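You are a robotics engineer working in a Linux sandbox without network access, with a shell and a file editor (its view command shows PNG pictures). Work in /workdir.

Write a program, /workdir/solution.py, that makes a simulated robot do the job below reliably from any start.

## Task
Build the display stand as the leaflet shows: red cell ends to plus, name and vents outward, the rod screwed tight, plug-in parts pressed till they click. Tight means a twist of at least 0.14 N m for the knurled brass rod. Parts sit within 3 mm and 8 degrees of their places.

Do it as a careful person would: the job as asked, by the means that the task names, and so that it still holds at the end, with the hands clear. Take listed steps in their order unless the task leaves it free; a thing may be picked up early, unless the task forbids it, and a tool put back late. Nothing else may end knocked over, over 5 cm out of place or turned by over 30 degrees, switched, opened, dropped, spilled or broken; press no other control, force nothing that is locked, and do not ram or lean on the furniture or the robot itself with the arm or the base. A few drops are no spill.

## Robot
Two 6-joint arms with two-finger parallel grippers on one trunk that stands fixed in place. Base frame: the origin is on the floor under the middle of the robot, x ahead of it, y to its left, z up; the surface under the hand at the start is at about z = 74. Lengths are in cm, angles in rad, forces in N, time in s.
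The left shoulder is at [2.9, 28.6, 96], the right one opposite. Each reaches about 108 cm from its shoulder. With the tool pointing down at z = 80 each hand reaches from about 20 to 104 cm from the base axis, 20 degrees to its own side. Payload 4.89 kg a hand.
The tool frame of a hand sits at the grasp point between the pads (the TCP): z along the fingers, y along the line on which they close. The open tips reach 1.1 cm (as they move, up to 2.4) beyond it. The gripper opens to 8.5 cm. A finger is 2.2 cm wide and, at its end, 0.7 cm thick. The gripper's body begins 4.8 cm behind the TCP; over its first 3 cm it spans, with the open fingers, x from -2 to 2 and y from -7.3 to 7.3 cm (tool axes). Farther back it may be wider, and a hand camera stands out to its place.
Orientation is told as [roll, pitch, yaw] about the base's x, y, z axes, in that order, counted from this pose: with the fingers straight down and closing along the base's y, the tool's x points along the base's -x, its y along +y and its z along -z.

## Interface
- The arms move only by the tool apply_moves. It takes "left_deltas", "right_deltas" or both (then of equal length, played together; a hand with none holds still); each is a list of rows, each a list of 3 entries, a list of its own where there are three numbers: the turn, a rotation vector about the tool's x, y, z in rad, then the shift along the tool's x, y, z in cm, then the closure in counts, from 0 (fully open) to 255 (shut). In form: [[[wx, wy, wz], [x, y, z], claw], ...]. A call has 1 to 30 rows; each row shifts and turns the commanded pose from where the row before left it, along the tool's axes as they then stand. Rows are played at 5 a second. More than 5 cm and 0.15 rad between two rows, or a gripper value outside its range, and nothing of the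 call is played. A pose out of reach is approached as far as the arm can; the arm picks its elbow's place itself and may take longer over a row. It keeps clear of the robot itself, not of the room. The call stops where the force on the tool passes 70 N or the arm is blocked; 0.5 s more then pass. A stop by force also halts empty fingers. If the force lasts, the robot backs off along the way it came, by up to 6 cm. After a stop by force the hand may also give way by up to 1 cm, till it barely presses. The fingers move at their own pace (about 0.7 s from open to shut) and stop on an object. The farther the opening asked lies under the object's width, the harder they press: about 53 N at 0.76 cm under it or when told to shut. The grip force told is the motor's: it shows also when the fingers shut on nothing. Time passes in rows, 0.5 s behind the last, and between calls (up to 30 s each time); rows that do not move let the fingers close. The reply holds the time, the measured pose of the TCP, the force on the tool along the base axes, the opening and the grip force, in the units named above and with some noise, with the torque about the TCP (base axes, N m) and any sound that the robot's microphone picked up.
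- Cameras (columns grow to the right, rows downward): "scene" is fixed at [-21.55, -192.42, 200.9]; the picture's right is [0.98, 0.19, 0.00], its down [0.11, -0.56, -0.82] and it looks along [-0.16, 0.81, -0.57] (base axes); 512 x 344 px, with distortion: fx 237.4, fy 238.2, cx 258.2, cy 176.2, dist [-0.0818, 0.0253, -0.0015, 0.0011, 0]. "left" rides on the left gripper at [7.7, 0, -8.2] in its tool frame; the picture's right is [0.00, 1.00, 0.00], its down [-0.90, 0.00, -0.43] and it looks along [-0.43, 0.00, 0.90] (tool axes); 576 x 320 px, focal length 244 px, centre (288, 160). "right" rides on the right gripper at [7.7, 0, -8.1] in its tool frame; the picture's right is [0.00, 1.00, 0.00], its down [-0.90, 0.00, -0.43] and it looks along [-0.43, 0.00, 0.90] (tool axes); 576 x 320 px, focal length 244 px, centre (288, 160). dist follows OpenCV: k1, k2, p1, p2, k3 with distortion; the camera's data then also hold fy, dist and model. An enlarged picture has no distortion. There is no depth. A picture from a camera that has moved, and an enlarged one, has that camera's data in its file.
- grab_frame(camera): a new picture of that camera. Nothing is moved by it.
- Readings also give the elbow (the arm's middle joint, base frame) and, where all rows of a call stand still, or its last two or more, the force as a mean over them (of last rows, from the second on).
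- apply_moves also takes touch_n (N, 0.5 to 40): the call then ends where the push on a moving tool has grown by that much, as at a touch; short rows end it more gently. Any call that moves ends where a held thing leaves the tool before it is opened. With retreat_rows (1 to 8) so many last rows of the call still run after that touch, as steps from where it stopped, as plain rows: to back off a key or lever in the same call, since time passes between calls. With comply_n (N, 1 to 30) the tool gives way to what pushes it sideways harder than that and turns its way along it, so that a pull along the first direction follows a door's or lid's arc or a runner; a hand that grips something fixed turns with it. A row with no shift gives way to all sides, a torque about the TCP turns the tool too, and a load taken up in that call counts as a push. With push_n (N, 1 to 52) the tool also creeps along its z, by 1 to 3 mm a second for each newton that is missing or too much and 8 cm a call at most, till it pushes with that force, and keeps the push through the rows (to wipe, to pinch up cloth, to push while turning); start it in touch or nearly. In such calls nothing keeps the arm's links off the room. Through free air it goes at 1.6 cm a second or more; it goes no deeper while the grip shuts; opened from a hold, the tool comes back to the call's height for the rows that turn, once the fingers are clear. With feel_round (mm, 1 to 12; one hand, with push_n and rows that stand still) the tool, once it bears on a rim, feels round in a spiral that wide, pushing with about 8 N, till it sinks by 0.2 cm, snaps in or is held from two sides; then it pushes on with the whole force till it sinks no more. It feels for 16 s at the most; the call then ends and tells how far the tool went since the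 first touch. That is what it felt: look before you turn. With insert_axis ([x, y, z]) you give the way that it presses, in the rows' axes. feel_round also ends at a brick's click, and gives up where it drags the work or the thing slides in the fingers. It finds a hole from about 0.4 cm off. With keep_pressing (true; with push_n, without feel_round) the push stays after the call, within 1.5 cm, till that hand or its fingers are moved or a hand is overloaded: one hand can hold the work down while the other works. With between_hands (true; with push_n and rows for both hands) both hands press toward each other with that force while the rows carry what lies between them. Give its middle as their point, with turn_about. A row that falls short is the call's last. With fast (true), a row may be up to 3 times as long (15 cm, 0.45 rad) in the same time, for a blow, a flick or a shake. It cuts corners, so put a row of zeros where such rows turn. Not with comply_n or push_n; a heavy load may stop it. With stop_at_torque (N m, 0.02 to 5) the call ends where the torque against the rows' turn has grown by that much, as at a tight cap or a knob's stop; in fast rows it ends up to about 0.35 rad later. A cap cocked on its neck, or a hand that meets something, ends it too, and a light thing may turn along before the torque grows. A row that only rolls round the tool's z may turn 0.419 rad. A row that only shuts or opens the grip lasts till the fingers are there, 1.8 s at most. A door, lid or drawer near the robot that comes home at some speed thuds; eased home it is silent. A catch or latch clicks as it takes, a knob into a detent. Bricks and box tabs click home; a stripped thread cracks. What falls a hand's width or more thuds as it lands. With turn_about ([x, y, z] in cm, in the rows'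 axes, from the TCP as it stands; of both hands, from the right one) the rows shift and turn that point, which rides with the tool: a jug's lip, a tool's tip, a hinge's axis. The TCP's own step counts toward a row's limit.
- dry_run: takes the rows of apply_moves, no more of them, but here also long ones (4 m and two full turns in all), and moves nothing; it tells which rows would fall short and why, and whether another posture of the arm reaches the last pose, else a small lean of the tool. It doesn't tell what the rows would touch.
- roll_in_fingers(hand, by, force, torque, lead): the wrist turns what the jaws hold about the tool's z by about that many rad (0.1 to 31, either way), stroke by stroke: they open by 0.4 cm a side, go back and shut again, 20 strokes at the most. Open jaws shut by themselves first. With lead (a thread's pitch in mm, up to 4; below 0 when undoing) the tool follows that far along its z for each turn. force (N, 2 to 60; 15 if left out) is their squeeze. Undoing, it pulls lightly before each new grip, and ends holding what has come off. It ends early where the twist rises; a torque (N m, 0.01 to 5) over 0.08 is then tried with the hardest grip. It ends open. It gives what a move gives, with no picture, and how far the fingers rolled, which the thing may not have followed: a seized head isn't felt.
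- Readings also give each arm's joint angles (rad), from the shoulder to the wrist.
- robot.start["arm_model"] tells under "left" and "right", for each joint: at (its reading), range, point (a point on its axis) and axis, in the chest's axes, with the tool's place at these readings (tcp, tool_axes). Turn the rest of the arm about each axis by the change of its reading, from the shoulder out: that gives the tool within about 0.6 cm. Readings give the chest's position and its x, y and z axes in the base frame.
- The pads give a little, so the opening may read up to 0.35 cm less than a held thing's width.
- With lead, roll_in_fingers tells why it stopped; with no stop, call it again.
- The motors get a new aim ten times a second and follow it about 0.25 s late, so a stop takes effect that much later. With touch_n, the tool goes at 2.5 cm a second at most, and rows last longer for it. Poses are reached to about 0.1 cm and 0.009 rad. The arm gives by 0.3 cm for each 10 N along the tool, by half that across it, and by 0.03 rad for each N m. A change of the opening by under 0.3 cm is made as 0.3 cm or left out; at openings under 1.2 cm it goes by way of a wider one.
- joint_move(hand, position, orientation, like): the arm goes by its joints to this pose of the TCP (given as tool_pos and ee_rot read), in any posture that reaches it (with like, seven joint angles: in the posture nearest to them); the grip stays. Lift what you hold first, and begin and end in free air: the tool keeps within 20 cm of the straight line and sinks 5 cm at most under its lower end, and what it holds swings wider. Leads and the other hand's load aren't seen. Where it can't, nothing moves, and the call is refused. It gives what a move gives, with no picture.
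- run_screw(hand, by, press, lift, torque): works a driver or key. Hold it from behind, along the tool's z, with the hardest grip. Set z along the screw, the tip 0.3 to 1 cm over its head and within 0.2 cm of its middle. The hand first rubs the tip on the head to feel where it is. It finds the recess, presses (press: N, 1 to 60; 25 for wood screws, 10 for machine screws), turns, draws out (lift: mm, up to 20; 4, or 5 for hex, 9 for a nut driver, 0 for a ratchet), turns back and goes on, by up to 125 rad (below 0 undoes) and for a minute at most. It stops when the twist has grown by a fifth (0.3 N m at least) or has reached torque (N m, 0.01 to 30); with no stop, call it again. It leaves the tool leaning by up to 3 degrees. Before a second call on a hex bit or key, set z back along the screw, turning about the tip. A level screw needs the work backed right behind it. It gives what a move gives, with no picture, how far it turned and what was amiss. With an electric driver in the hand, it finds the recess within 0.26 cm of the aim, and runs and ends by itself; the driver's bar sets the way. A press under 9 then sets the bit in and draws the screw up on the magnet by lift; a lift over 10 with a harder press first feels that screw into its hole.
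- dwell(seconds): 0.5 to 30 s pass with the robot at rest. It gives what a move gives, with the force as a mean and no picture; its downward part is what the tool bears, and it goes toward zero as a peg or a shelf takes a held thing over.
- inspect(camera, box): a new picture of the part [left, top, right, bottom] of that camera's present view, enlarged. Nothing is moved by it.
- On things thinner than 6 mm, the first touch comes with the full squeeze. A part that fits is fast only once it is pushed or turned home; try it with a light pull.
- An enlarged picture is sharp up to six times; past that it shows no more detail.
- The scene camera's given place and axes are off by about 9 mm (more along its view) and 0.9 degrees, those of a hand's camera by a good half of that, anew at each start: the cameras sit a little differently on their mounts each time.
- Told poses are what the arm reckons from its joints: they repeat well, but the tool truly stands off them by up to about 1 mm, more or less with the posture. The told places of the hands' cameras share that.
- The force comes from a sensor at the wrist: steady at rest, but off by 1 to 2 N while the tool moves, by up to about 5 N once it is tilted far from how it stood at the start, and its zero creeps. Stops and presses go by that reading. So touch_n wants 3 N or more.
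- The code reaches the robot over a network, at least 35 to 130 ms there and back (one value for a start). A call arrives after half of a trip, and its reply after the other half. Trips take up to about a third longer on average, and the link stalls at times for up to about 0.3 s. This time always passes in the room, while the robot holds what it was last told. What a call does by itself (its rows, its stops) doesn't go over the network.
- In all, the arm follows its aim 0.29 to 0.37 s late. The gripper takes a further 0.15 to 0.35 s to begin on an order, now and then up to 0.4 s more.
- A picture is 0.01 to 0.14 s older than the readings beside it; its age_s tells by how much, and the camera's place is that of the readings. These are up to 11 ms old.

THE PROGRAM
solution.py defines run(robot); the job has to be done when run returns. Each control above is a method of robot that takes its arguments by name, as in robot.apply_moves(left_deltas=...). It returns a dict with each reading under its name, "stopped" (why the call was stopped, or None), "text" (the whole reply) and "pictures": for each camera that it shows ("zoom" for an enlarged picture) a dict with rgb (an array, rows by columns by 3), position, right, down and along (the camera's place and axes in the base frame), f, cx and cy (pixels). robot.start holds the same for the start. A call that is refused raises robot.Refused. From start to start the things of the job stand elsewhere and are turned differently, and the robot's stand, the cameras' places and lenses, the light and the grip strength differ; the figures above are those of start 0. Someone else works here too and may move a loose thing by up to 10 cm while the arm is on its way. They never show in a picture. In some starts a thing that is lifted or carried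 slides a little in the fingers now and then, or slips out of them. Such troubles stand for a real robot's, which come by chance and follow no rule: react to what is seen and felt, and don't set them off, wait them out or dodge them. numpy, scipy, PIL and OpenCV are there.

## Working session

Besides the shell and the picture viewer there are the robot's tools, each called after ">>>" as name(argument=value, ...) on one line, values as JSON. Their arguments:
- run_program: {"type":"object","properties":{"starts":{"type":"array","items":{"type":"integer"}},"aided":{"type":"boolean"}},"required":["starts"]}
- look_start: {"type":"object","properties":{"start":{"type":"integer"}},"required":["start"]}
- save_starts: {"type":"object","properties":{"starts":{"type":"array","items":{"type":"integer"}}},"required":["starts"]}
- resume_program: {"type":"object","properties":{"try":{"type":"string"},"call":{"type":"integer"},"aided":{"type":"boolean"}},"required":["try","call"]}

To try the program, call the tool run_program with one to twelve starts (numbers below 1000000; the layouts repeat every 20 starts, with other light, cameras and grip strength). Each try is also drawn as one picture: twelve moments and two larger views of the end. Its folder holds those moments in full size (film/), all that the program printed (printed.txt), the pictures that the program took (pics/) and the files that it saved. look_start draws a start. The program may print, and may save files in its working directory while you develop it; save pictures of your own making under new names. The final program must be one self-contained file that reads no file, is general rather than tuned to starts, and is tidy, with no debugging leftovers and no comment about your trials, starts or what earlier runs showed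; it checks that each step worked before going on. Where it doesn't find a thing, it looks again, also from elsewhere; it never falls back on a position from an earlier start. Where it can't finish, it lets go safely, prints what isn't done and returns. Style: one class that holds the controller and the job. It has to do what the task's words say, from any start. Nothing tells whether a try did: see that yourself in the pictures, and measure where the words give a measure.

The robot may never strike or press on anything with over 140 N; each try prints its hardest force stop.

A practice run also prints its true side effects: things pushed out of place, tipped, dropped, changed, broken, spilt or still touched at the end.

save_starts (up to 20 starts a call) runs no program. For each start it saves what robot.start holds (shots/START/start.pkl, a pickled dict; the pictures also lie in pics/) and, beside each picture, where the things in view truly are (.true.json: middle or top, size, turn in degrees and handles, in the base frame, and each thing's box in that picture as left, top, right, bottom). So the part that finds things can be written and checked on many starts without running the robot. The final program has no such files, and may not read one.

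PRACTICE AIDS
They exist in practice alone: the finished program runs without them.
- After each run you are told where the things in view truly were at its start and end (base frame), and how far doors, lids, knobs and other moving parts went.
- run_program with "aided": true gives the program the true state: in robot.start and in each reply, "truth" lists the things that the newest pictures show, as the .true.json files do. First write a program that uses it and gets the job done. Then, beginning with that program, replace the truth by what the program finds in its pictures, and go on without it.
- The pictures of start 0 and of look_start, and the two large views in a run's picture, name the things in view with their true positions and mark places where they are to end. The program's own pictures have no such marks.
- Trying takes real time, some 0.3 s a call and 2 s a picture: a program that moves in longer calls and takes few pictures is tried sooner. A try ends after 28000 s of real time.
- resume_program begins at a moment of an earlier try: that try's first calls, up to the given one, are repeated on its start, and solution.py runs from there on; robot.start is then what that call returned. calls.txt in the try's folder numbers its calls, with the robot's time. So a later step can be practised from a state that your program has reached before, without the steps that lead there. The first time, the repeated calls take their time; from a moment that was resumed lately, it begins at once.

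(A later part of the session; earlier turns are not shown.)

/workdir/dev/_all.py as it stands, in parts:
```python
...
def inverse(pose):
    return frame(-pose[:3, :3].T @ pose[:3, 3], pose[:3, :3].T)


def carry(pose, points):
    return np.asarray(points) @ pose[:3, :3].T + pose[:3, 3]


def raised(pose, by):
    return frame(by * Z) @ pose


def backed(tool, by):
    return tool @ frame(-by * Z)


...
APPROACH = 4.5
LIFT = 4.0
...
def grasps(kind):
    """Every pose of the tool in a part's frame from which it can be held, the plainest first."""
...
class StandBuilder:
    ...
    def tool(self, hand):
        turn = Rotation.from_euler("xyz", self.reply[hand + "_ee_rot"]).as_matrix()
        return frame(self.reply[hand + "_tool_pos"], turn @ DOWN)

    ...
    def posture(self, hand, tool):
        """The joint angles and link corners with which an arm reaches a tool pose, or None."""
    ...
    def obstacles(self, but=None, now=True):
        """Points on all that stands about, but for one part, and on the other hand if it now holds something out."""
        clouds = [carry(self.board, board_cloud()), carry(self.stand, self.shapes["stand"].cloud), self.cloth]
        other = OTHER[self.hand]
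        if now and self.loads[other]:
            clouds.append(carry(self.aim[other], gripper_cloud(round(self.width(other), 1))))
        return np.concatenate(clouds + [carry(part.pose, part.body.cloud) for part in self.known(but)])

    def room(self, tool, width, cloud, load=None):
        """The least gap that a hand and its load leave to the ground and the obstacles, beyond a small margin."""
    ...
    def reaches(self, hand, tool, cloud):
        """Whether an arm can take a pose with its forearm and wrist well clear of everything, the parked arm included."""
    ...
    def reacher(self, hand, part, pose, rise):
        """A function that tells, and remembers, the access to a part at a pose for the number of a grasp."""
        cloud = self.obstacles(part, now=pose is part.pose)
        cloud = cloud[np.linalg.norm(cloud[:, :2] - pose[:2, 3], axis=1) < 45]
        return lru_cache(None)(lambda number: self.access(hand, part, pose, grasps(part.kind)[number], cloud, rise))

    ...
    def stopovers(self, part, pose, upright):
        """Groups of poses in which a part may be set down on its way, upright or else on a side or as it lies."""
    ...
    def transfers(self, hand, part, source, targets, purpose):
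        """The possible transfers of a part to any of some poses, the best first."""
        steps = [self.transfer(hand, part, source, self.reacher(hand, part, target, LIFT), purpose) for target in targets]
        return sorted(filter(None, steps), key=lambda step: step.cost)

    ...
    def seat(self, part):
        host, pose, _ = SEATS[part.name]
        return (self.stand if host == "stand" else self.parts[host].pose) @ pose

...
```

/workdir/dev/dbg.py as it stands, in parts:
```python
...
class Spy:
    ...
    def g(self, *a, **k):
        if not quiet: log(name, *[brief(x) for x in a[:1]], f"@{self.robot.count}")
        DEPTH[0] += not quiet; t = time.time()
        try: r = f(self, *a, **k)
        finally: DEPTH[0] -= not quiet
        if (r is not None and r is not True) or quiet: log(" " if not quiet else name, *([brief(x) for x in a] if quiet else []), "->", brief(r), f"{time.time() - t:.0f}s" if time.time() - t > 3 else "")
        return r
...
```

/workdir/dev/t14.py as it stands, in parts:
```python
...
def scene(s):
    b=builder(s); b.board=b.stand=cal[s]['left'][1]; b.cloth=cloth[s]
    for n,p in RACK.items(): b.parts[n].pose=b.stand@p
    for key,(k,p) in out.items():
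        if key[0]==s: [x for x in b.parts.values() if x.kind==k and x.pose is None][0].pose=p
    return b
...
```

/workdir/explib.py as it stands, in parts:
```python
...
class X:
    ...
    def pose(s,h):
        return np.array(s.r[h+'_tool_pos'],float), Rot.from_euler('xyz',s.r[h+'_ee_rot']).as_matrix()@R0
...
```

```bash
cd /workdir/dev && sed -n 271,520p job.py; cat dbg.py mk.py lg.sh
```

```text
    def grip(self, part, step):
        """Close the fingers on a part as planned. True if they hold it."""
        hand, planned = self.hand, inverse(part.pose) @ step.take
        if self.close_in(part, step.take, step.width):
            off = inverse(self.tool(hand)) @ part.pose @ planned
            self.jaws(step.width - 1)
            if abs(self.width(hand) - step.width + 0.1) < 0.4:
                grip = frame(off[:3, 3] * [1, 0, 1], rotvec(off) * Y) @ inverse(planned)
                self.loads[hand] = Record(part=part, grip=grip, width=step.width, taken=step.take)
                return True
            self.withdraw(max(step.width, self.width(hand)) + 0.8)
        part.misses.append(step.take)
        return False

    def lift(self, part):
        height = self.height_in_seat(part)
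        part.fast, part.presses = False, 0
        self.move(self.hand, raised(self.aim[self.hand], LIFT if height is None else SEATS[part.name][2] - height + 2), 1.2)
        self.weigh_up()

    def release(self):
        held, self.loads[self.hand] = self.held, None
        held.part.pose = self.tool(self.hand) @ held.grip
        self.withdraw(held.width + 0.8)

    def hand_over(self, part, offer):
        """Hold the part out and take it with the other hand. Gives that hand's step, or None."""
        step = None
        if self.go(offer.give):
            self.weigh_up()
            self.switch()
            step = self.plan(part, [self.hand], 2)
            if step and self.grip(part, step):
                self.switch()
                self.release()
            else:
                step = None
            self.use(OTHER[self.hand])
        if step is None:
            part.misses.append(offer.give)
        return step

    def set_down(self, goal):
        """Put the held part on the ground at a pose, if there is a way there."""
        if self.go(raised(goal @ inverse(self.held.grip), LIFT)):
            self.weigh_up()
            tool = goal @ inverse(self.held.grip)
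            if self.creep(raised(tool, 0.5), 0.45, 6) < 0.3:
                self.creep(raised(tool, -0.3), 0.08, 3)
            self.release()

    def let_go(self):
        """Put the held part down in a free place, or else lower it onto whatever is under it."""
        held = self.held
        steepest = min(self.tool(self.hand), held.taken, key=lambda tool: tool[2, 2])
        for goal in self.free_poses(held.part, (steepest @ held.grip)[:3, :3]):
            if self.held and self.room(goal @ inverse(held.grip), held.width + 0.8, self.obstacles()) > 0:
                self.set_down(goal)
        if self.held:
            lowest = carry(self.tool(self.hand) @ held.grip, held.part.body.corners)[:, 2].min()
            self.creep(raised(self.aim[self.hand], TABLE - lowest), 0.3, 4)
            self.release()

    def settle(self, tool):
        """Come down to a pose, if need be several times, till the held part stands truly over its place."""
        corners = carry(self.held.grip, self.held.part.body.corners)
        self.move(self.hand, tool, 1.0)
        for _ in range(4):
            if np.abs(carry(self.tool(self.hand), corners) - carry(tool, corners))[:, :2].max() > 0.045:
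                self.play(self.hand, [raised(tool, 0.4), raised(tool, 0.2), tool, tool])

    def push(self, force, rows=8, **options):
        """Push straight down with a force. True once something has clicked."""
        hand = self.hand
        self.play(hand, [self.aim[hand]] * rows, push_n=force, insert_axis=(-Z @ self.aim[hand][:3, :3]).tolist(), **options)
        self.aim[hand] = raised(self.tool(hand), -GIVE * max(0, self.reply[hand + "_force"][2]))
        return self.clicked

    def ease(self):
        self.move(self.hand, self.tool(self.hand))

    def height_over(self, tool):
        return (self.tool(self.hand) - tool)[2, 3]

    def slide_home(self, tool, feel):
        """Lower the held part along its guides, giving way to them. Where it sticks, feel round for them if so told."""
        stalls = 0
        while self.height_over(tool) > 0.25 and stalls < 2 + feel:
            before = self.height_over(tool)
            self.push(6 + 2 * stalls, int(min(30, 8 + 7 * before)), comply_n=1)
            if before - self.height_over(tool) < 0.1:
                stalls += 1
                if feel and stalls == 1 and before > 1:
                    self.push(10, feel_round=2)
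        self.ease()

    def plug_in(self, tool, feel):
        """Press the held part down, harder and harder, till it clicks. True if it did."""
        self.clicked = False
        if not self.push(4, 12, comply_n=1) and not any(self.push(force) for force in (20, 35, 50)) and feel:
            self.ease()
            if self.height_over(tool) > 0.2:
                self.push(50, feel_round=2.5)
        self.ease()
        return self.clicked

    def screw(self):
        """Turn the rod between the fingers till it is tight. True if it is."""
        for _ in range(4):
            self.reply = self.robot.roll_in_fingers(hand=self.hand, by=20, force=30, torque=TWIST, lead=1.25)
            self.aim[self.hand] = self.tool(self.hand)
            if self.reply["stopped"]:
                break
        return "torque asked" in str(self.reply["stopped"])

    def enter(self, part, tool, feel):
        """Lower the held part into its seat, where the tool will have the given pose. True if it went at least part way in."""
        entry = SEATS[part.name][2]
        self.settle(raised(tool, entry + 0.6))
        if part.kind == "rod":
            self.push(4, 15, comply_n=1)
            self.ease()
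            part.fast = self.screw()
            return True
        if part.kind in PLUG_INS:
            part.fast = self.plug_in(tool, feel)
        else:
            self.slide_home(tool, feel)
        if part.fast or self.height_over(tool) < max(entry - 1.2, entry / 2):
            return True
        self.move(self.hand, raised(self.aim[self.hand], HOVER), 1.0)
        return False

    def insert(self, part, goal):
        """Bring the held part over its seat, put it in and check it. If it does not enter, it stays in the hand."""
        variant, host = inverse(self.seat(part)) @ goal, self.parts.get(SEATS[part.name][0])
        for again in (False, True):
            if not self.go(raised(self.seat(part) @ variant @ inverse(self.held.grip), SEATS[part.name][2] + HOVER)):
                return
            self.weigh_up()
            if part.kind != "lid" and not self.refit() and not again:
                self.find_stand()
                continue
            if host:
                self.refit(host)
            tool = self.seat(part) @ variant @ inverse(self.held.grip)
            if self.enter(part, tool, again):
                felt_home = part.fast or self.height_over(tool) < 0.25
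                self.release()
                doubtful, part.pose = raised(part.pose, 0.3), self.seat(part) @ variant
                if not felt_home or not self.glance(part, (0.02, 0.02, 0.2, 0.02, 0.02, 0.02)):
                    part.pose = doubtful
                return

    def fasten(self, part):
        """Go back to a part that stands in its seat, and screw it tight or press it home with the finger tips."""
        top = part.body.corners[part.body.corners[:, 2] > part.body.corners[:, 2].max() - 0.02].mean(0)
        tips = Record(pose=frame(top + (finger_reach(0) + 0.3) * Z, DOWN), width=0)
        grasp = grasps("rod")[0] if part.kind == "rod" else tips
        part.presses += 1
        part.pose = raised(self.seat(part), self.height_in_seat(part))
        way = self.access(self.hand, part, part.pose, grasp, self.obstacles(part), 1.5)
        if way and self.close_in(part, way.tool, grasp.width):
            if part.kind == "rod":
                part.fast = self.screw()
            else:
                self.clicked = False
                part.fast = self.push(5) or any(self.push(force) for force in (25, 40, 52)) or self.reply[self.hand + "_force"][2] > 45
                self.ease()
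            self.withdraw(grasp.width and grasp.width + 0.8)

    # ---- The job

    def advance(self, part):
        """Look where a part is, and take the next step with it."""
        self.use(self.hand if part.pose is None else self.nearer_hand(part.pose[:3, 3]))
        self.find(part)
        if self.is_home(part):
            return
        if self.height_in_seat(part) is not None and part.kind in (*PLUG_INS, "rod") and part.presses < 2:
            return self.fasten(part)
        step = self.plan(part)
        if step and step.hand != self.hand:
            self.use(step.hand)
            self.find(part)
            step = self.plan(part)
        if not step:
            raise RuntimeError(f"no grip suits the {part.name} as it lies")
        self.use(step.hand)
        if step.purpose == "seat" and part.kind == "lid":
            # Once in the hand, the lid hides the stand from the camera.
            if self.go(raised(step.give, SEATS["lid"][2] + HOVER + 3)) and not self.refit():
                return self.find_stand()
            step = self.plan(part, [self.hand]) or step
        if self.grip(part, step):
            self.lift(part)
            step = self.hand_over(part, step) if step.purpose == "offer" else step
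            if step and step.purpose == "seat":
                self.insert(part, step.goal)
            elif step:
                self.set_down(step.goal)
        if self.held:
            self.let_go()

    def install(self, part):
        for _ in range(14):
            try:
                self.advance(part)
            except InterruptedError as slip:
                print(f"Trouble: {slip}.")
                self.move(self.hand, raised(self.aim[self.hand], 5), 1.2)
                continue
            if self.is_home(part):
                part.seated = True
                return
        raise RuntimeError(f"the {part.name} does not go in")

    def leave(self):
        """Put down whatever a hand still holds, and take both hands out of the way."""
        for _ in HANDS:
            try:
                if self.held:
                    self.let_go()
                self.park()
            except (RuntimeError, InterruptedError, self.robot.Refused) as trouble:
                print(f"Trouble: {trouble}.")
            self.switch()

    def work(self):
        try:
            self.survey()
            for part in self.parts.values():
                self.install(part)
        except (RuntimeError, self.robot.Refused) as trouble:
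            print(f"Stopped: {trouble}.")
        self.leave()
        missing = [part.name for part in self.parts.values() if not part.seated]
        print("Not fitted: " + ", ".join(missing) + "." if missing else "The stand is built.")


def run(robot):
    StandBuilder(robot).work()


# ================= development hooks =================
import pickle, time, base64, traceback, functools
np.set_printoptions(precision=3, suppress=True, linewidth=200, formatter={"float": lambda v: f"{v:.3f}".rstrip("0").replace("0.", ".", int(abs(v) < 1))})
LOG = open("log.txt", "w", buffering=1)
DEPTH = [0]
def log(*a): LOG.write("  " * DEPTH[0] + " ".join(str(x) for x in a) + "\n")
def brief(x):
    if isinstance(x, np.ndarray) and x.shape == (4, 4): return f"<{x[:3, 3].round(2)} {np.degrees(np.arccos(np.clip(x[2, 2], -1, 1))):.0f}>"
    if isinstance(x, Record):
        if hasattr(x, "name"): return x.name
        if hasattr(x, "rating"): return f"{x.rating:.2f} {brief(getattr(x, 'pose', None))}"
        if hasattr(x, "take"): return f"step {x.hand} {x.purpose} w{x.width} take{brief(x.take)} give{brief(x.give)}"
        return "R"
    if isinstance(x, np.ndarray): return str(x) if x.size < 8 else "A"
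    if isinstance(x, (list, tuple)): return "(" + ",".join(brief(y) for y in x[:3]) + ")"
    if isinstance(x, float): return f"{x:.3f}"
    return str(x)
class Spy:
    def __init__(self, robot, count): self.r, self.count, self.start, self.Refused = robot, count, robot.start, robot.Refused
    def __getattr__(self, name):
        def call(**k):
            r = getattr(self.r, name)(**k); self.count += 1
            self.truth = r.get("truth") or None if name == "inspect" else self.__dict__.get("truth")
            if name in ("inspect", "grab_frame"): return r
            h = k.get("hand") or ("left" if "left_deltas" in k else "right")
            opts = {a: (brief(np.array(v)) if isinstance(v, list) else v) for a, v in k.items() if "deltas" not in a and a != "hand"}
            extra = [l for l in r["text"].split("\n") if l and not l.startswith(("left_", "right_", "chest", "time", "truth", "head pan")) and "joints allow" not in l]
            extra = [l.split("; the commanded")[0].replace("the force on the tool changed by as much as was asked", "TOUCH").replace(f" ({h} hand)", "").replace(f"the {h} tool went since the first touch", "went") for l in extra]
            opts.pop("insert_axis", 0)
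            if name == "roll_in_fingers": log({a: v for a, v in r.items() if not a.startswith(("left", "chest", "text", "pictures")) and "joint" not in a})
            if (opts and list(opts) != ["touch_n"]) or extra or VERBOSE:
                log(f"#{self.count} t{r['time']:.0f} {name[:5]} {h[0]} n{len(k.get(h + '_deltas', []))} {" ".join(a[:4] + str(v) for a, v in opts.items())} p{np.array(r[h + '_tool_pos'])} f{r[h + '_force']} w{r[h + '_width']}", " | ".join(extra)[:400])
            return r
        return call
VERBOSE = False
def hook(name, quiet=False):
    f = getattr(StandBuilder, name)
    @functools.wraps(f)
    def g(self, *a, **k):
        if not quiet: log(name, *[brief(x) for x in a[:1]], f"@{self.robot.count}")
        DEPTH[0] += not quiet; t = time.time()
        try: r = f(self, *a, **k)
        finally: DEPTH[0] -= not quiet
        if (r is not None and r is not True) or quiet: log(" " if not quiet else name, *([brief(x) for x in a] if quiet else []), "->", brief(r), f"{time.time() - t:.0f}s" if time.time() - t > 3 else "")
        return r
    setattr(StandBuilder, name, g)
FITS = []
def crop(view, body, pose, size=240):
    p = project(view, carry(pose, body.corners)); p = np.clip(p, 0, view.rgb.shape[1::-1]); m = (p.min(0) + p.max(0)) / 2; h = max(np.ptp(p, axis=0).max() * .6, 10); sc = size / 2 / h
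    M = np.float32([[sc, 0, size / 2 - m[0] * sc + .5 * sc - .5], [0, sc, size / 2 - m[1] * sc + .5 * sc - .5]])
    im = cv2.warpAffine(view.rgb, M, (size, size), flags=cv2.INTER_CUBIC)
    idx = outline(body, pose, view, [(gripper(round(view.width, 1))[:6], view.tool)])
    if len(idx):
        for u, v in (project(view, carry(pose, body.points[idx])) - m) * sc + size / 2 - .5: cv2.circle(im, (int(u * 16), int(v * 16)), 8, (0, 255, 255), -1, cv2.LINE_AA, 4)
    return np.ascontiguousarray(im[::-1, ::-1])
def install_hooks():
    S = StandBuilder
    ov, of, oi = S.view, S.fit, S.install
    def view(self, hand, shot):
        v = ov(self, hand, shot); v.rgb = shot["rgb"]; v.call = self.robot.count; return v
    def fit(self, body, pose, views, *a, **k):
        r = of(self, body, pose, views, *a, **k)
        import sys
        who = sys._getframe(1).f_code.co_name
        if who not in ("rated", "calibrate", "<genexpr>", "weigh_up"):
            kind = [n for n, b in self.shapes.items() if b is body][0]
            v = views[-1]
            log(f"fit[{who}] {kind} #{v.call} share {r[1]:.2f} match {self.match(body, r[0], views):.2f} moved {carry(r[0], body.middle) - carry(pose, body.middle)} {rotvec(r[0] @ inverse(pose))}")
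            if len(views) == 1 and v.rgb.shape == v.image.shape: cv2.imwrite(f"fit_{v.call:04d}_{kind.replace(' ', '')}_{who.strip('<>')}.jpg", crop(v, body, r[0], 320)[..., ::-1])
        return r
    def save(self, tag):
        state = {k: v for k, v in self.__dict__.items() if k not in ("robot", "shapes", "parts", "shots", "reply", "heights", "loads")}
        state["parts"] = {n: {k: v for k, v in p.__dict__.items() if k != "body"} for n, p in self.parts.items()}
        state["shots"] = {h: {**{k: self.shots[h][k] for k in ("f", "cx", "cy")}, "shape": self.shots[h]["rgb"].shape} for h in HANDS}
        state["reply"] = {k: v for k, v in self.reply.items() if k not in ("pictures", "truth", "arm_model")}
        state["count"] = self.robot.count
        pickle.dump(state, open(f"ck_{tag.replace(' ', '_')}.pkl", "wb"))
    def install(self, part):
        if part.seated or part.name in self.__dict__.setdefault("skipped", []): return
        if part.name == STOP: raise RuntimeError("stop asked")
        if not FAULT: return oi(self, part)
        try: oi(self, part)
        except RuntimeError as e:
            log("FAILED", part.name, e); print("FAILED", part.name, e); self.skipped.append(part.name)
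            if part.name in ("dimmer", "lid", "rod", "flange"): raise
            if self.held: self.let_go()
    S.view, S.fit, S.install = view, fit, install
    osv = S.survey
    S.survey = lambda self: None if self.boards else osv(self)
    op, ol = S.play, S.lift
    def lift(self, part):
        rng = self.__dict__.setdefault("dice", np.random.default_rng(int(1000 * self.arms["left"].tool[:3, 3].sum()) + SEED))
        done = self.__dict__.setdefault("dropped", [])
        odds = FAULT.get(part.kind, FAULT.get("all", 0)) * (part.name not in done)
        self.fuse = int(rng.integers(3, 34)) if rng.random() < odds else None
        ol(self, part)
    def play(self, hand, poses, **o):
        fuse = self.__dict__.get("fuse")
        if fuse is None or not self.held or o: return op(self, hand, poses, **o)
        if fuse >= len(poses):
            self.fuse -= len(poses); return op(self, hand, poses, **o)
        self.fuse = None; held = self.held; self.dropped.append(held.part.name)
        path = [self.aim[hand]] + poses[max(0, fuse - 24) * 0:fuse + 3]
        if len(path) > 28: op(self, hand, path[1:-25]); path = [self.aim[hand]] + path[-25:]
        steps = [inverse(a) @ b for a, b in zip(path, path[1:])]
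        wide = int(max(0, 255 * (1 - (held.width + 0.7) / OPEN)))
        rows = [[rotvec(s).tolist(), s[:3, 3].tolist(), wide if i >= len(steps) - 3 else self.claw[hand]] for i, s in enumerate(steps)]
        self.reply = self.robot.apply_moves(**{hand + "_deltas": rows + [[[0, 0, 0], [0, 0, 0], wide]] * 2}); self.aim[hand] = path[-1]
        log("INJECTED", held.part.name, "at", carry(inverse(self.stand) @ self.aim[hand] @ held.grip, held.part.body.middle).round(1))
        return op(self, hand, [self.aim[hand]])
    S.play, S.lift = play, lift
    oid, osp = S.identify, S.spot
    def dump(self, tag, part, views, args, r):
        if self.__dict__.get("lost") != part.name: return
        save(self, "tmp"); st = pickle.load(open("ck_tmp.pkl", "rb"))
        vs = [dict(hand=v.hand, told=v.told, told_focal=v.told_focal, width=v.width, centre=v.centre, tool=v.tool, pose=v.pose, focal=v.focal, grain=v.grain, level=v.level,
                   png=cv2.imencode(".png", np.uint8(np.clip(v.image + .5, 0, 255)))[1], cast=self.cast[v.hand].copy()) for v in views]
        pickle.dump(dict(state=st, part=part.name, views=vs, args=args, result=r, truth=self.robot.__dict__.get("truth")), open(f"case_{self.robot.count:04d}_{tag}_{part.kind.replace(' ', '')}.pkl", "wb"))
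    def identify(self, part, views, *a):
        r = oid(self, part, views, *a); dump(self, "id", part, views, a, r)
        if part.kind == "long panel": log("marks", round(self.marks_seen(r.pose, views), 2), "y", r.pose[:3, 1].round(2))
        return r
    def spot(self, part, views):
        r = osp(self, part, views); dump(self, "spot", part, views, (), r[:5]); return r
    S.identify, S.spot = identify, spot
    for n in HOOKED:
        if hasattr(S, n): hook(n)
    for n in ("plan", "calibrate"): hook(n, True)
    oc = S.creep
    def creep(self, goal, stride, force, *a, **k):
        r = oc(self, goal, stride, force, *a, **k)
        if self.held: log(f"creep {stride} {force} off {(self.tool(self.hand) - goal)[:3, 3].round(2)} rot {rotvec(self.tool(self.hand) @ inverse(goal))} z {self.tool(self.hand)[2, 3]:.2f} f{self.reply[self.hand + '_force']}")
        return r
    S.creep = creep
    ost = S.settle
    def settle(self, tool):
        n = self.robot.count; ost(self, tool); self.robot.ref = tool
        log(f"settle x{self.robot.count - n} off {(self.tool(self.hand) - tool)[:3, 3].round(2)} rot {rotvec(self.tool(self.hand) @ inverse(tool))} p{tool[:3, 3].round(2)}")
    S.settle = settle
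    ow, ocu, ofind, oadv = S.weigh_up, S.close_up, S.find, S.advance
    def close_up(self, *a, **k):
        self.robot.last = ocu(self, *a, **k); return self.robot.last
    def true_off(self, part, pose):
        t = self.robot.__dict__.get("truth") or []
        if isinstance(t, dict): t = [x for v in t.values() for x in (v if isinstance(v, list) else [])]
        key = {"front cell": "cell", "back cell": "cell", "dimmer": "dimmer board", "left panel": "end panel", "right panel": "end panel", "rod": "brass rod"}.get(part.name, part.name)
        m = carry(pose, part.body.middle); c = [x for x in t if key in x["name"] and "centre" in x]
        if not c: return ""
        x = min(c, key=lambda x: np.linalg.norm(x["centre"] - m)); return f"true{(x['centre'] - m).round(2)} tilt{x.get('tilt')}"
    def weigh_up(self):
        g = self.held.grip; ow(self); v = self.robot.last; p = self.held.part; pose = v.tool @ self.held.grip
        share = of(self, p.body, pose, [v], [1e-3] * 6, (0.04,))[1]
        log(f"weigh {p.kind} #{v.call} {share:.2f} {self.match(p.body, pose, [v]):.2f} moved {(carry(pose, p.body.middle) - carry(v.tool @ g, p.body.middle)).round(2)} {rotvec(self.held.grip @ inverse(g)).round(2)}", true_off(self, p, pose))
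        cv2.imwrite(f"fit_{v.call:04d}_{p.kind.replace(' ', '')}_weigh.jpg", crop(v, p.body, pose, 320)[..., ::-1])
    def find(self, part):
        ofind(self, part); log("found", part.name, brief(part.pose), "height", brief(self.height_in_seat(part)), true_off(self, part, part.pose))
    def advance(self, part):
        save(self, f"{part.name}_{self.robot.count}")
        try: oadv(self, part)
        except InterruptedError as e: self.lost = part.name; log("SLIP", part.name, carry(inverse(self.stand) @ part.pose, part.body.middle).round(1)); raise
        log("after", part.name, "height", brief(self.height_in_seat(part)), "fast", part.fast, true_off(self, part, part.pose))
    S.weigh_up, S.close_up, S.find, S.advance = weigh_up, close_up, find, advance
    orr = S.route
    def route(self, hand, goal):
        r = orr(self, hand, goal)
        if not r: log("NO ROUTE", brief(self.aim[hand]), brief(goal))
        return r
    S.route = route
HOOKED = "survey install study grip set_down insert fasten screw let_go hand_over find_stand drag".split()
def restore(robot, state):
    b = StandBuilder.__new__(StandBuilder)
    b.__dict__.update(state); b.robot = robot
    b.shapes = {"stand": stand_shape(), **part_shapes()}
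    b.parts = {n: Record(**p, body=b.shapes[p["kind"]]) for n, p in state["parts"].items()}
    b.shots = {h: {**s, "rgb": np.zeros(s["shape"], np.uint8)} for h, s in state["shots"].items()}
    b.loads = {h: None for h in HANDS}; b.heights = None
    return b
def run(robot):
    install_hooks(); t = time.time()
    try:
        if STATE:
            state = pickle.loads(base64.b64decode(STATE)); b = restore(Spy(robot, state["count"]), state)
        else: b = StandBuilder(Spy(robot, 0))
        b.work()
        log("END")
    except Exception:
        log(traceback.format_exc()); print(traceback.format_exc()[-600:])
    print(f"real {time.time() - t:.0f}s")
# build solution.py:  mk.py final | mk.py [stop=PART] [from=RUN:PART] [extra=file]
import sys,base64,pickle,glob
src=''.join(open('/workdir/dev/'+f).read() for f in ['geo.py','models.py','ctrl.py','see.py','plan.py','job.py'])
if sys.argv[1:]!=['final']:
    a=dict(x.split('=') for x in sys.argv[1:]); state=None
    if 'from' in a:
        run,part=a['from'].split(':'); d=glob.glob(f'/workdir/runs/{run}*')[0]; raw=open(f'{d}/ck_{part}.pkl','rb').read()
        state=base64.b64encode(raw).decode(); print('try',d.split('/')[-1],'call',pickle.loads(raw)['count'])
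    src+=open('/workdir/dev/dbg.py').read()+f"\nSTOP={a.get('stop','').replace('_',' ')!r}\nSTATE={state!r}\nFAULT={ {k.split(':')[0].replace('_',' '):float(k.split(':')[1]) for k in a.get('fault','').split(',') if k}!r}\nSEED={a.get('seed',0)}\n"
    if 'extra' in a: src+=open('/workdir/dev/'+a['extra']).read()
compile(src,'s','exec'); open('/workdir/solution.py','w').write(src)
#!/bin/bash
# lg.sh RUN [from-pattern]: compact log
cut -c1-${W:-190} /workdir/runs/$1/log.txt | grep -v -e "study" -e "^ *-> [01]" -e "^ *plan " -e "^ *grip" -e "^install" -e "fit.gauge" -e "^ *calibrate" | sed 's/^ *//; s/ apply / /; s/share //; s/match //; s/moved //' | sed -n "/${2:-.}/,\$p"
```

```bash
cd /workdir/dev && mkdir -p bak6 && cp geo.py models.py ctrl.py see.py plan.py job.py dbg.py bak6/ && cat t19.py har.py && ls /workdir/runs | tail -8 && ls /workdir/runs/018*7* | head -50
```

```text
from t14 import *
for s in map(int,sys.argv[1:]):
    b=scene(s); p=b.parts['dimmer']
    for n in ('weight','front cell','back cell'): q=b.parts[n]; q.pose=b.seat(q); q.seated=True
    t=time.time(); txt=''
    for k in range(4):
        b.hand=b.nearer_hand(p.pose[:3,3]); st=b.plan(p)
        if not st: txt+=' NONE'; break
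        txt+=f" {st.hand[0]}{tl(st.take)}>{tl(st.give)} w{st.width} c{st.cost:.1f} |"; p.pose=st.goal
        if st.purpose=='seat': break
    print(s,txt,round(time.time()-t),flush=True)
# offline harness: builds the class from the dev sources and feeds it recorded views
import pickle,sys,time,numpy as np,cv2
from PIL import Image
SRC=['geo.py','models.py','ctrl.py','see.py']
import os
for extra in ('plan.py','job.py'):
    if os.path.exists('/workdir/dev/'+extra): SRC.append(extra)
exec(compile(''.join(open('/workdir/dev/'+f).read() for f in SRC),'/workdir/dev/_all.py','exec')); open('/workdir/dev/_all.py','w').write(''.join(open('/workdir/dev/'+f).read() for f in SRC))
np.set_printoptions(precision=3,suppress=True,linewidth=170)
def datafile(s): return f'/workdir/runs/{"009" if s<8 else "010"}_start{s}/data.pkl'
def load(s): return pickle.load(open(datafile(s),'rb'))
def builder(s):
    st=pickle.load(open(f'/workdir/shots/{s}/start.pkl','rb'))
    return StandBuilder(Record(start=st))
def mk(b,v):
    tag,hand,told,f,c,w,rgb=v
    b.reply={**b.reply,hand+'_width':w}
    def one(rgb,c):
        view=b.view(hand,dict(rgb=rgb,position=told[:3,3],right=told[:3,0],down=told[:3,1],along=told[:3,2],f=f,cx=c[0],cy=c[1])); view.rgb=np.ascontiguousarray(rgb); view.tag=tag; view.cast=b.cast[hand].copy(); return view
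    if rgb.shape[1]>600:
        v=b.stitched([one(rgb[r:r+320,q:q+576],c-[q,r]) for r in (0,320) for q in (0,576)]); v.rgb=np.ascontiguousarray(rgb); return [v]
    return [one(rgb,c)]
def draw(view,items,scale=1,colour=(0,255,255)):
    im=cv2.resize(view.rgb,None,fx=scale,fy=scale,interpolation=cv2.INTER_CUBIC)
    for body,pose in items:
        idx=outline(body,pose,view)
        if len(idx)==0: continue
        for u,v in project(view,carry(pose,body.points[idx])):
            cv2.circle(im,(int((u*scale-.5)*16),int((v*scale-.5)*16)),10,colour,-1,cv2.LINE_AA,4)
    return np.ascontiguousarray(im[::-1,::-1])
def crop(view,body,pose,size=200,items=None,pad=1.25):
    p=project(view,carry(pose,body.corners)); m=(p.min(0)+p.max(0))/2; h=max(np.ptp(p,axis=0).max()/2*pad,10); sc=size/2/h
    M=np.float32([[sc,0,size/2-m[0]*sc+.5*sc-.5],[0,sc,size/2-m[1]*sc+.5*sc-.5]])
    im=cv2.warpAffine(view.rgb,M,(size,size),flags=cv2.INTER_CUBIC)
    for bd,ps in items if items is not None else [(body,pose)]:
        idx=outline(bd,ps,view)
        if len(idx):
            for u,v in (project(view,carry(ps,bd.points[idx]))-m)*sc+size/2-.5: cv2.circle(im,(int(u*16),int(v*16)),8,(0,255,255),-1,cv2.LINE_AA,4)
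    return np.ascontiguousarray(im[::-1,::-1])
def label(im,text): cv2.putText(im,text,(2,12),0,.4,(255,255,255),1,cv2.LINE_AA); return im
def sheet(ims,cols=2,out='/workdir/pics/v.png'):
    h=max(i.shape[0] for i in ims);w=max(i.shape[1] for i in ims)
    c=np.zeros(((len(ims)+cols-1)//cols*h,cols*w,3),np.uint8)
    for k,i in enumerate(ims): c[k//cols*h:k//cols*h+i.shape[0],k%cols*w:k%cols*w+i.shape[1]]=i
    Image.fromarray(c).save(out)
KIND={'ballast weight':'weight','green cell':'cell','dimmer board':'dimmer','orange relay':'relay','stand lid':'lid','brass flange':'flange','knurled brass rod':'rod','padded rod head':'head','dimmer knob':'knob','vent panel':'long panel','name panel':'long panel','end panel':'end panel'}
def samples(solids,spacing):
    top=[];rows=[]
    for si,s in enumerate(solids):
        for a,b,one,other in s.edges:
            A,B=s.corners[a],s.corners[b]; n=max(1,int(np.linalg.norm(B-A)/spacing))
            n1,n2=(s.normals[-1],s.normals[-1]) if s.flat else (s.normals[one],s.normals[other])
            for t in (np.arange(n)+.5)/n:
                top.append((si,a,b,t)); rows.append(np.r_[A+t*(B-A),unit(B-A),n1,n2,s.flat or n1@n2<.9])
    top=np.array(top);rows=np.array(rows);keep=np.ones(len(top),bool)
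    for si,o in enumerate(solids):
        if o.flat: continue
        same=np.array([solids[int(k)].colour==o.colour for k in top[:,0]])&(top[:,0]!=si)
        keep&=~(same&(gap(o,rows[:,:3])<.004))
    top=top[keep];rows=rows[keep]
    off=np.cumsum([0]+[len(s.corners) for s in solids])
    ia=(off[top[:,0].astype(int)]+top[:,1]).astype(int);ib=(off[top[:,0].astype(int)]+top[:,2]).astype(int);t=top[:,3:4]
    def pts(sol):
        c=np.concatenate([s.corners for s in sol]);return c[ia]*(1-t)+c[ib]*t
    return Record(solids=solids,points=rows[:,:3],tangents=rows[:,3:6],normals=(rows[:,6:9],rows[:,9:12]),sharp=rows[:,12]>0,corners=np.concatenate([s.corners for s in solids])),pts
def jointfit(build,par,cases,reaches=(.2,.15,.1,.07,.05,.05),spacing=.08,sig=(.2,.2,.2,.1,.1,.1),b=None):
    """cases: list of [pose, views]; shared dimensions"""
    names=list(par); n=len(names); x=np.array([par[k] for k in names],float); x0=x.copy(); mkb=lambda x:build(Record(**dict(zip(names,x))))
    for reach in reaches:
        body,pts=samples(mkb(x),spacing); p0=pts(mkb(x)); dp=np.array([(pts(mkb(x+np.eye(n)[i]*1e-4))-p0)/1e-4 for i in range(n)])
        J=[];r=[];w=[];wd=[]
        for ci,(pose,views) in enumerate(cases):
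            for v in views:
                idx=outline(body,pose,v,b.screens(v) if b else ())
                if len(idx)<5: continue
                P=carry(pose,p0[idx]); L=carry(inverse(v.pose),P); span=max(2,round(reach*v.focal/np.median(L[:,2])))
                f,nr,we=seek_edges(v,P,body.tangents[idx]@pose[:3,:3].T,span)
                push=(np.c_[nr,-(nr*L[:,:2]).sum(1)/L[:,2]]*v.focal/L[:,2:])@v.pose[:3,:3].T
                j=np.zeros((len(idx),n+6*len(cases))); j[:,:n]=np.einsum('kij,ij->ik',dp[:,idx],push@pose[:3,:3]); j[:,n+6*ci:n+6*ci+6]=np.c_[push,np.cross(P-pose[:3,3],push)]
                J.append(j);r.append(((project(v,P)-f)*nr).sum(1));w.append(we);wd.append(np.full(len(idx),.3+span/5))
        J,r,w,wd=map(np.concatenate,(J,r,w,wd)); K=np.diag(np.r_[np.full(n,.2),np.tile(sig,len(cases))]**-2.); d=np.zeros(J.shape[1])
        for _ in range(8):
            t=w/(1+((r+J@d)/wd)**2)**1.5/wd**2/6; H=J.T@(J*t[:,None])+K
            d=-np.linalg.solve(H,J.T@(t*r)+K@np.r_[x-x0,np.zeros(len(d)-n)])
        x=x+d[:n]
        for ci,c in enumerate(cases):
            e=d[n+6*ci:n+6*ci+6]; c[0]=frame(c[0][:3,3]+e[:3],cv2.Rodrigues(e[3:])[0]@c[0][:3,:3])
    sd=np.sqrt(np.diag(np.linalg.inv(H)))
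    print('res',np.median(np.abs(r+J@d)).round(2),', '.join(f'{k}={x[i]:.3f}({sd[i]*1000:.0f})' for i,k in enumerate(names)))
    return samples(mkb(x),spacing)[0]
def closeups(kind,starts=range(20)):
    cal=pickle.load(open('cal.pkl','rb')); out,_=pickle.load(open('poses.pkl','rb')); cases=[]
    for s in starts:
        if s==10: continue
        d=load(s); b=builder(s); groups={}
        for h in HANDS: b.lens[h]=cal[s][h][0]
        for v in d['views']:
            if v[0]=='whole' or (isinstance(v[0],tuple) and KIND[v[0][0]]==kind):
                vs=mk(b,v)
                if v[0]!='whole': groups.setdefault(v[0],[]).extend(vs)
        for key,views in groups.items():
            for v in views: v.s=s; v.stand=cal[s][v.hand][1]
            cases.append([out[(s,)+key][1] if (s,)+key in out else frame(key[1]),views])
    return cases
016_start7
016_start8
016_start9
017_start5
018_start13
018_start2
018_start7
018_start8
calls.txt
ck_back_cell_101.pkl
ck_dimmer_124.pkl
ck_front_cell_78.pkl
ck_weight_46.pkl
ck_weight_74.pkl
film
film.png
fit_0054_weight_glance.jpg
fit_0057_weight_glance.jpg
fit_0060_weight_weigh.jpg
fit_0062_weight_weigh.jpg
fit_0063_stand_refit.jpg
fit_0074_weight_glance.jpg
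fit_0085_cell_glance.jpg
fit_0088_cell_glance.jpg
fit_0091_cell_weigh.jpg
fit_0093_cell_weigh.jpg
fit_0094_stand_refit.jpg
fit_0101_cell_glance.jpg
fit_0108_cell_glance.jpg
fit_0111_cell_glance.jpg
fit_0114_cell_weigh.jpg
fit_0116_cell_weigh.jpg
fit_0117_stand_refit.jpg
fit_0124_cell_glance.jpg
log.txt
pics
printed.txt
solution.py
```

```bash
cd /workdir/dev && cat t14.py && tail -12 /workdir/runs/018_start7/log.txt | cut -c1-200; ls /workdir/runs/018_start7/pics | tail -5; cat > t21.py <<'E'
from t14 import *
b=scene(7); p=b.parts['dimmer']
for n in ('weight','front cell','back cell'): q=b.parts[n]; q.pose=b.seat(q); q.seated=True
b.hand='left'; print(p.pose, carry(inverse(b.board),p.pose[:3,3]))
src=b.reacher('left',p,p.pose,LIFT)
ok=[n for n in range(len(grasps('dimmer'))) if src(n)]
for n in ok: g=grasps('dimmer')[n]; print(n,g.width,g.pose[:3,3],g.pose[:3,2],src(n).tool[:3,2])
for targets in b.stopovers(p,p.pose,False):
    st=b.transfers('left',p,src,targets,'rest'); print(len(targets),len(st), targets[0][2,:3] if targets else '')
E
export OMP_NUM_THREADS=1 OPENBLAS_NUM_THREADS=1; time python3 t21.py
```

```text
from har import *
cal=pickle.load(open('cal.pkl','rb')); out,_=pickle.load(open('poses.pkl','rb')); cloth=pickle.load(open('cloth.pkl','rb'))
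def scene(s):
    b=builder(s); b.board=b.stand=cal[s]['left'][1]; b.cloth=cloth[s]
    for n,p in RACK.items(): b.parts[n].pose=b.stand@p
    for key,(k,p) in out.items():
        if key[0]==s: [x for x in b.parts.values() if x.kind==k and x.pose is None][0].pose=p
    return b
tl=lambda T:round(np.degrees(np.arccos(np.clip(-T[2,2],-1,1))))
if __name__=='__main__':
  for s in map(int,sys.argv[1:]):
    b=scene(s); log=[]
    for part in b.parts.values():
        t=time.time(); txt=''
        for k in range(4):
            b.hand=b.nearer_hand(part.pose[:3,3]); st=b.plan(part)
            if not st: txt+=' NONE'; break
            txt+=f" {st.hand[0]}{tl(st.take)}>{tl(st.give)}"+(f"w{st.width}" if part.kind in('dimmer','cell') and st.width not in (1.92,1.42) else '')+(f"c{st.cost:.1f}" if st.cost>1 and st.purpose=='seat' else '')
            part.pose=st.goal
            if st.purpose=='seat': break
        part.pose=b.seat(part); part.seated=True
        if txt not in (' l0>0',' r0>0'): log.append(f"{part.name}:{txt}"+(f" {time.time()-t:.0f}s" if time.time()-t>6 else ''))
    print(s,' | '.join(log),flush=True)
    fit[refit] stand #117 share 0.77 match 0.41 moved [.009 .018 -.014] [-. . -.001]
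    settle x1 off [-.01 -.04 -.07] rot [.005 -.002 .002] p[58.83 12.58 80.69]
    #119 t222 apply l n12 push4 comp1 p[58.83 12.56 79.6] f[-0.1, -0.7, 2.4] w1.4 
    #120 t224 apply l n8 push20 p[58.87 12.58 79.09] f[-2.0, 2.2, 19.8] w1.4 heard: snap
    fit[glance] cell #124 share 0.98 match 0.89 moved [.023 -.014 .076] [-.011 .002 .009]
  after back cell height 0.076 fast True true[-.03 -.02 -.03] tilt9
install dimmer @124
  study dimmer @124
    -> 1.12 <[42.47 41.99 76.61] 112> 13s
  found dimmer <[42.47 41.99 76.61] 112> height None true[-.04 -.02 -.] tilt112
  plan dimmer -> None 33s
END
149_zoom.png
151_zoom.json
151_zoom.png
154_zoom.json
154_zoom.png
[[-0.47  -0.511 -0.72  42.522]
 [ 0.014  0.811 -0.585 41.974]
 [ 0.883 -0.285 -0.373 76.598]
 [ 0.     0.     0.     1.   ]] [-14.376  34.985   1.471]
1374 0.88 [1.913 0.75  3.476] [-0.903  0.26   0.342] [ 0.045 -0.002 -0.999]
1375 0.88 [1.913 0.75  3.476] [-0.903  0.26   0.342] [ 0.045 -0.002 -0.999]
12 0 [ 0.95   0.    -0.313]
12 0 [ 0.95   0.    -0.313]
12 0 [ 0.95   0.    -0.313]
12 0 [ 0.95   0.    -0.313]
12 0 [ 0.    -0.977 -0.215]
12 0 [ 0.    -0.977 -0.215]
12 0 [ 0.    -0.977 -0.215]
12 0 [ 0.    -0.977 -0.215]
12 12 [ 0.883 -0.285 -0.373]
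12 12 [ 0.883 -0.285 -0.373]
12 12 [ 0.883 -0.285 -0.373]
12 12 [ 0.883 -0.285 -0.373]
real	0m4.623s
user	0m4.346s
sys	0m0.190s
```

```bash
cd /workdir/dev && cat >> t21.py <<'E'
cloud=b.obstacles(p); whole=np.r_[cloud,carry(p.pose,p.body.cloud)]
for n,g in enumerate(grasps('dimmer')):
    T=p.pose@g.pose
    if g.width>1 and T[2,2]<-.8 and g.cost<.9 and n%3==0:
        print(n,g.width,T[:3,2].round(2),T[:3,0].round(2),[round(b.room(T,g.width+.8,c),2) for c in (cloud,whole)],[round(b.room(backed(T,k),g.width+.8,whole),2) for k in (1.5,3)],[bool(b.posture('left',x)) for x in (T,backed(T,APPROACH),raised(T,LIFT))],b.reaches('left',T,cloud))
E
export OMP_NUM_THREADS=1 OPENBLAS_NUM_THREADS=1; time python3 t21.py | tail -n +20 | head -40
```

```text
594 1.78 [ 0.05 -0.3  -0.95] [-0.86 -0.5   0.12] [np.float64(0.14), np.float64(-0.58)] [np.float64(-0.58), np.float64(-0.3)] [True, True, True] True
618 1.78 [-0.25 -0.46 -0.85] [-0.82 -0.37  0.44] [np.float64(0.08), np.float64(-0.7)] [np.float64(-0.6), np.float64(-0.13)] [True, True, True] True
711 1.78 [ 0.2  -0.21 -0.96] [0.84 0.55 0.05] [np.float64(0.21), np.float64(-0.32)] [np.float64(-0.32), np.float64(-0.27)] [False, False, False] False
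801 1.78 [ 0.59  0.09 -0.8 ] [0.63 0.58 0.52] [np.float64(-0.19), np.float64(-0.19)] [np.float64(0.18), np.float64(0.63)] [False, False, False] False
810 1.78 [ 0.47 -0.01 -0.88] [-0.72 -0.59 -0.37] [np.float64(-0.09), np.float64(-0.09)] [np.float64(0.07), np.float64(0.3)] [False, False, False] False
819 1.78 [-0.1  -0.39 -0.92] [ 0.85  0.44 -0.28] [np.float64(0.22), np.float64(-0.7)] [np.float64(-0.68), np.float64(-0.17)] [False, True, False] False
966 1.78 [ 0.05 -0.3  -0.95] [-0.86 -0.5   0.12] [np.float64(0.38), np.float64(-0.58)] [np.float64(-0.58), np.float64(-0.13)] [True, True, True] True
987 1.78 [-0.25 -0.46 -0.85] [ 0.82  0.37 -0.44] [np.float64(0.29), np.float64(-0.7)] [np.float64(-0.42), np.float64(0.12)] [True, True, True] True
1086 1.78 [ 0.2  -0.21 -0.96] [-0.84 -0.55 -0.05] [np.float64(0.45), np.float64(-0.32)] [np.float64(-0.32), np.float64(-0.02)] [True, True, True] True
1152 1.78 [ 0.59  0.09 -0.8 ] [-0.63 -0.58 -0.52] [np.float64(0.01), np.float64(-0.05)] [np.float64(0.33), np.float64(0.71)] [False, False, False] False
1155 1.78 [ 0.34 -0.12 -0.93] [0.79 0.57 0.21] [np.float64(0.28), np.float64(-0.19)] [np.float64(-0.06), np.float64(0.17)] [False, False, False] False
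1170 1.78 [ 0.47 -0.01 -0.88] [-0.72 -0.59 -0.37] [np.float64(0.13), np.float64(-0.15)] [np.float64(0.15), np.float64(0.43)] [False, False, False] False
1182 1.78 [-0.1  -0.39 -0.92] [-0.85 -0.44  0.28] [np.float64(0.45), np.float64(-0.7)] [np.float64(-0.68), np.float64(0.08)] [True, True, True] True
1290 1.78 [ 0.05 -0.3  -0.95] [-0.86 -0.5   0.12] [np.float64(0.62), np.float64(-0.58)] [np.float64(-0.58), np.float64(0.12)] [True, True, True] True
1416 1.78 [ 0.59  0.09 -0.8 ] [-0.63 -0.58 -0.52] [np.float64(0.21), np.float64(0.03)] [np.float64(0.33), np.float64(0.96)] [False, False, False] False
1419 1.78 [ 0.34 -0.12 -0.93] [0.79 0.57 0.21] [np.float64(0.51), np.float64(-0.08)] [np.float64(-0.06), np.float64(0.42)] [False, False, False] False
1434 1.78 [ 0.47 -0.01 -0.88] [-0.72 -0.59 -0.37] [np.float64(0.35), np.float64(0.07)] [np.float64(0.3), np.float64(0.68)] [False, False, False] False
real	0m4.543s
user	0m4.390s
sys	0m0.148s
```

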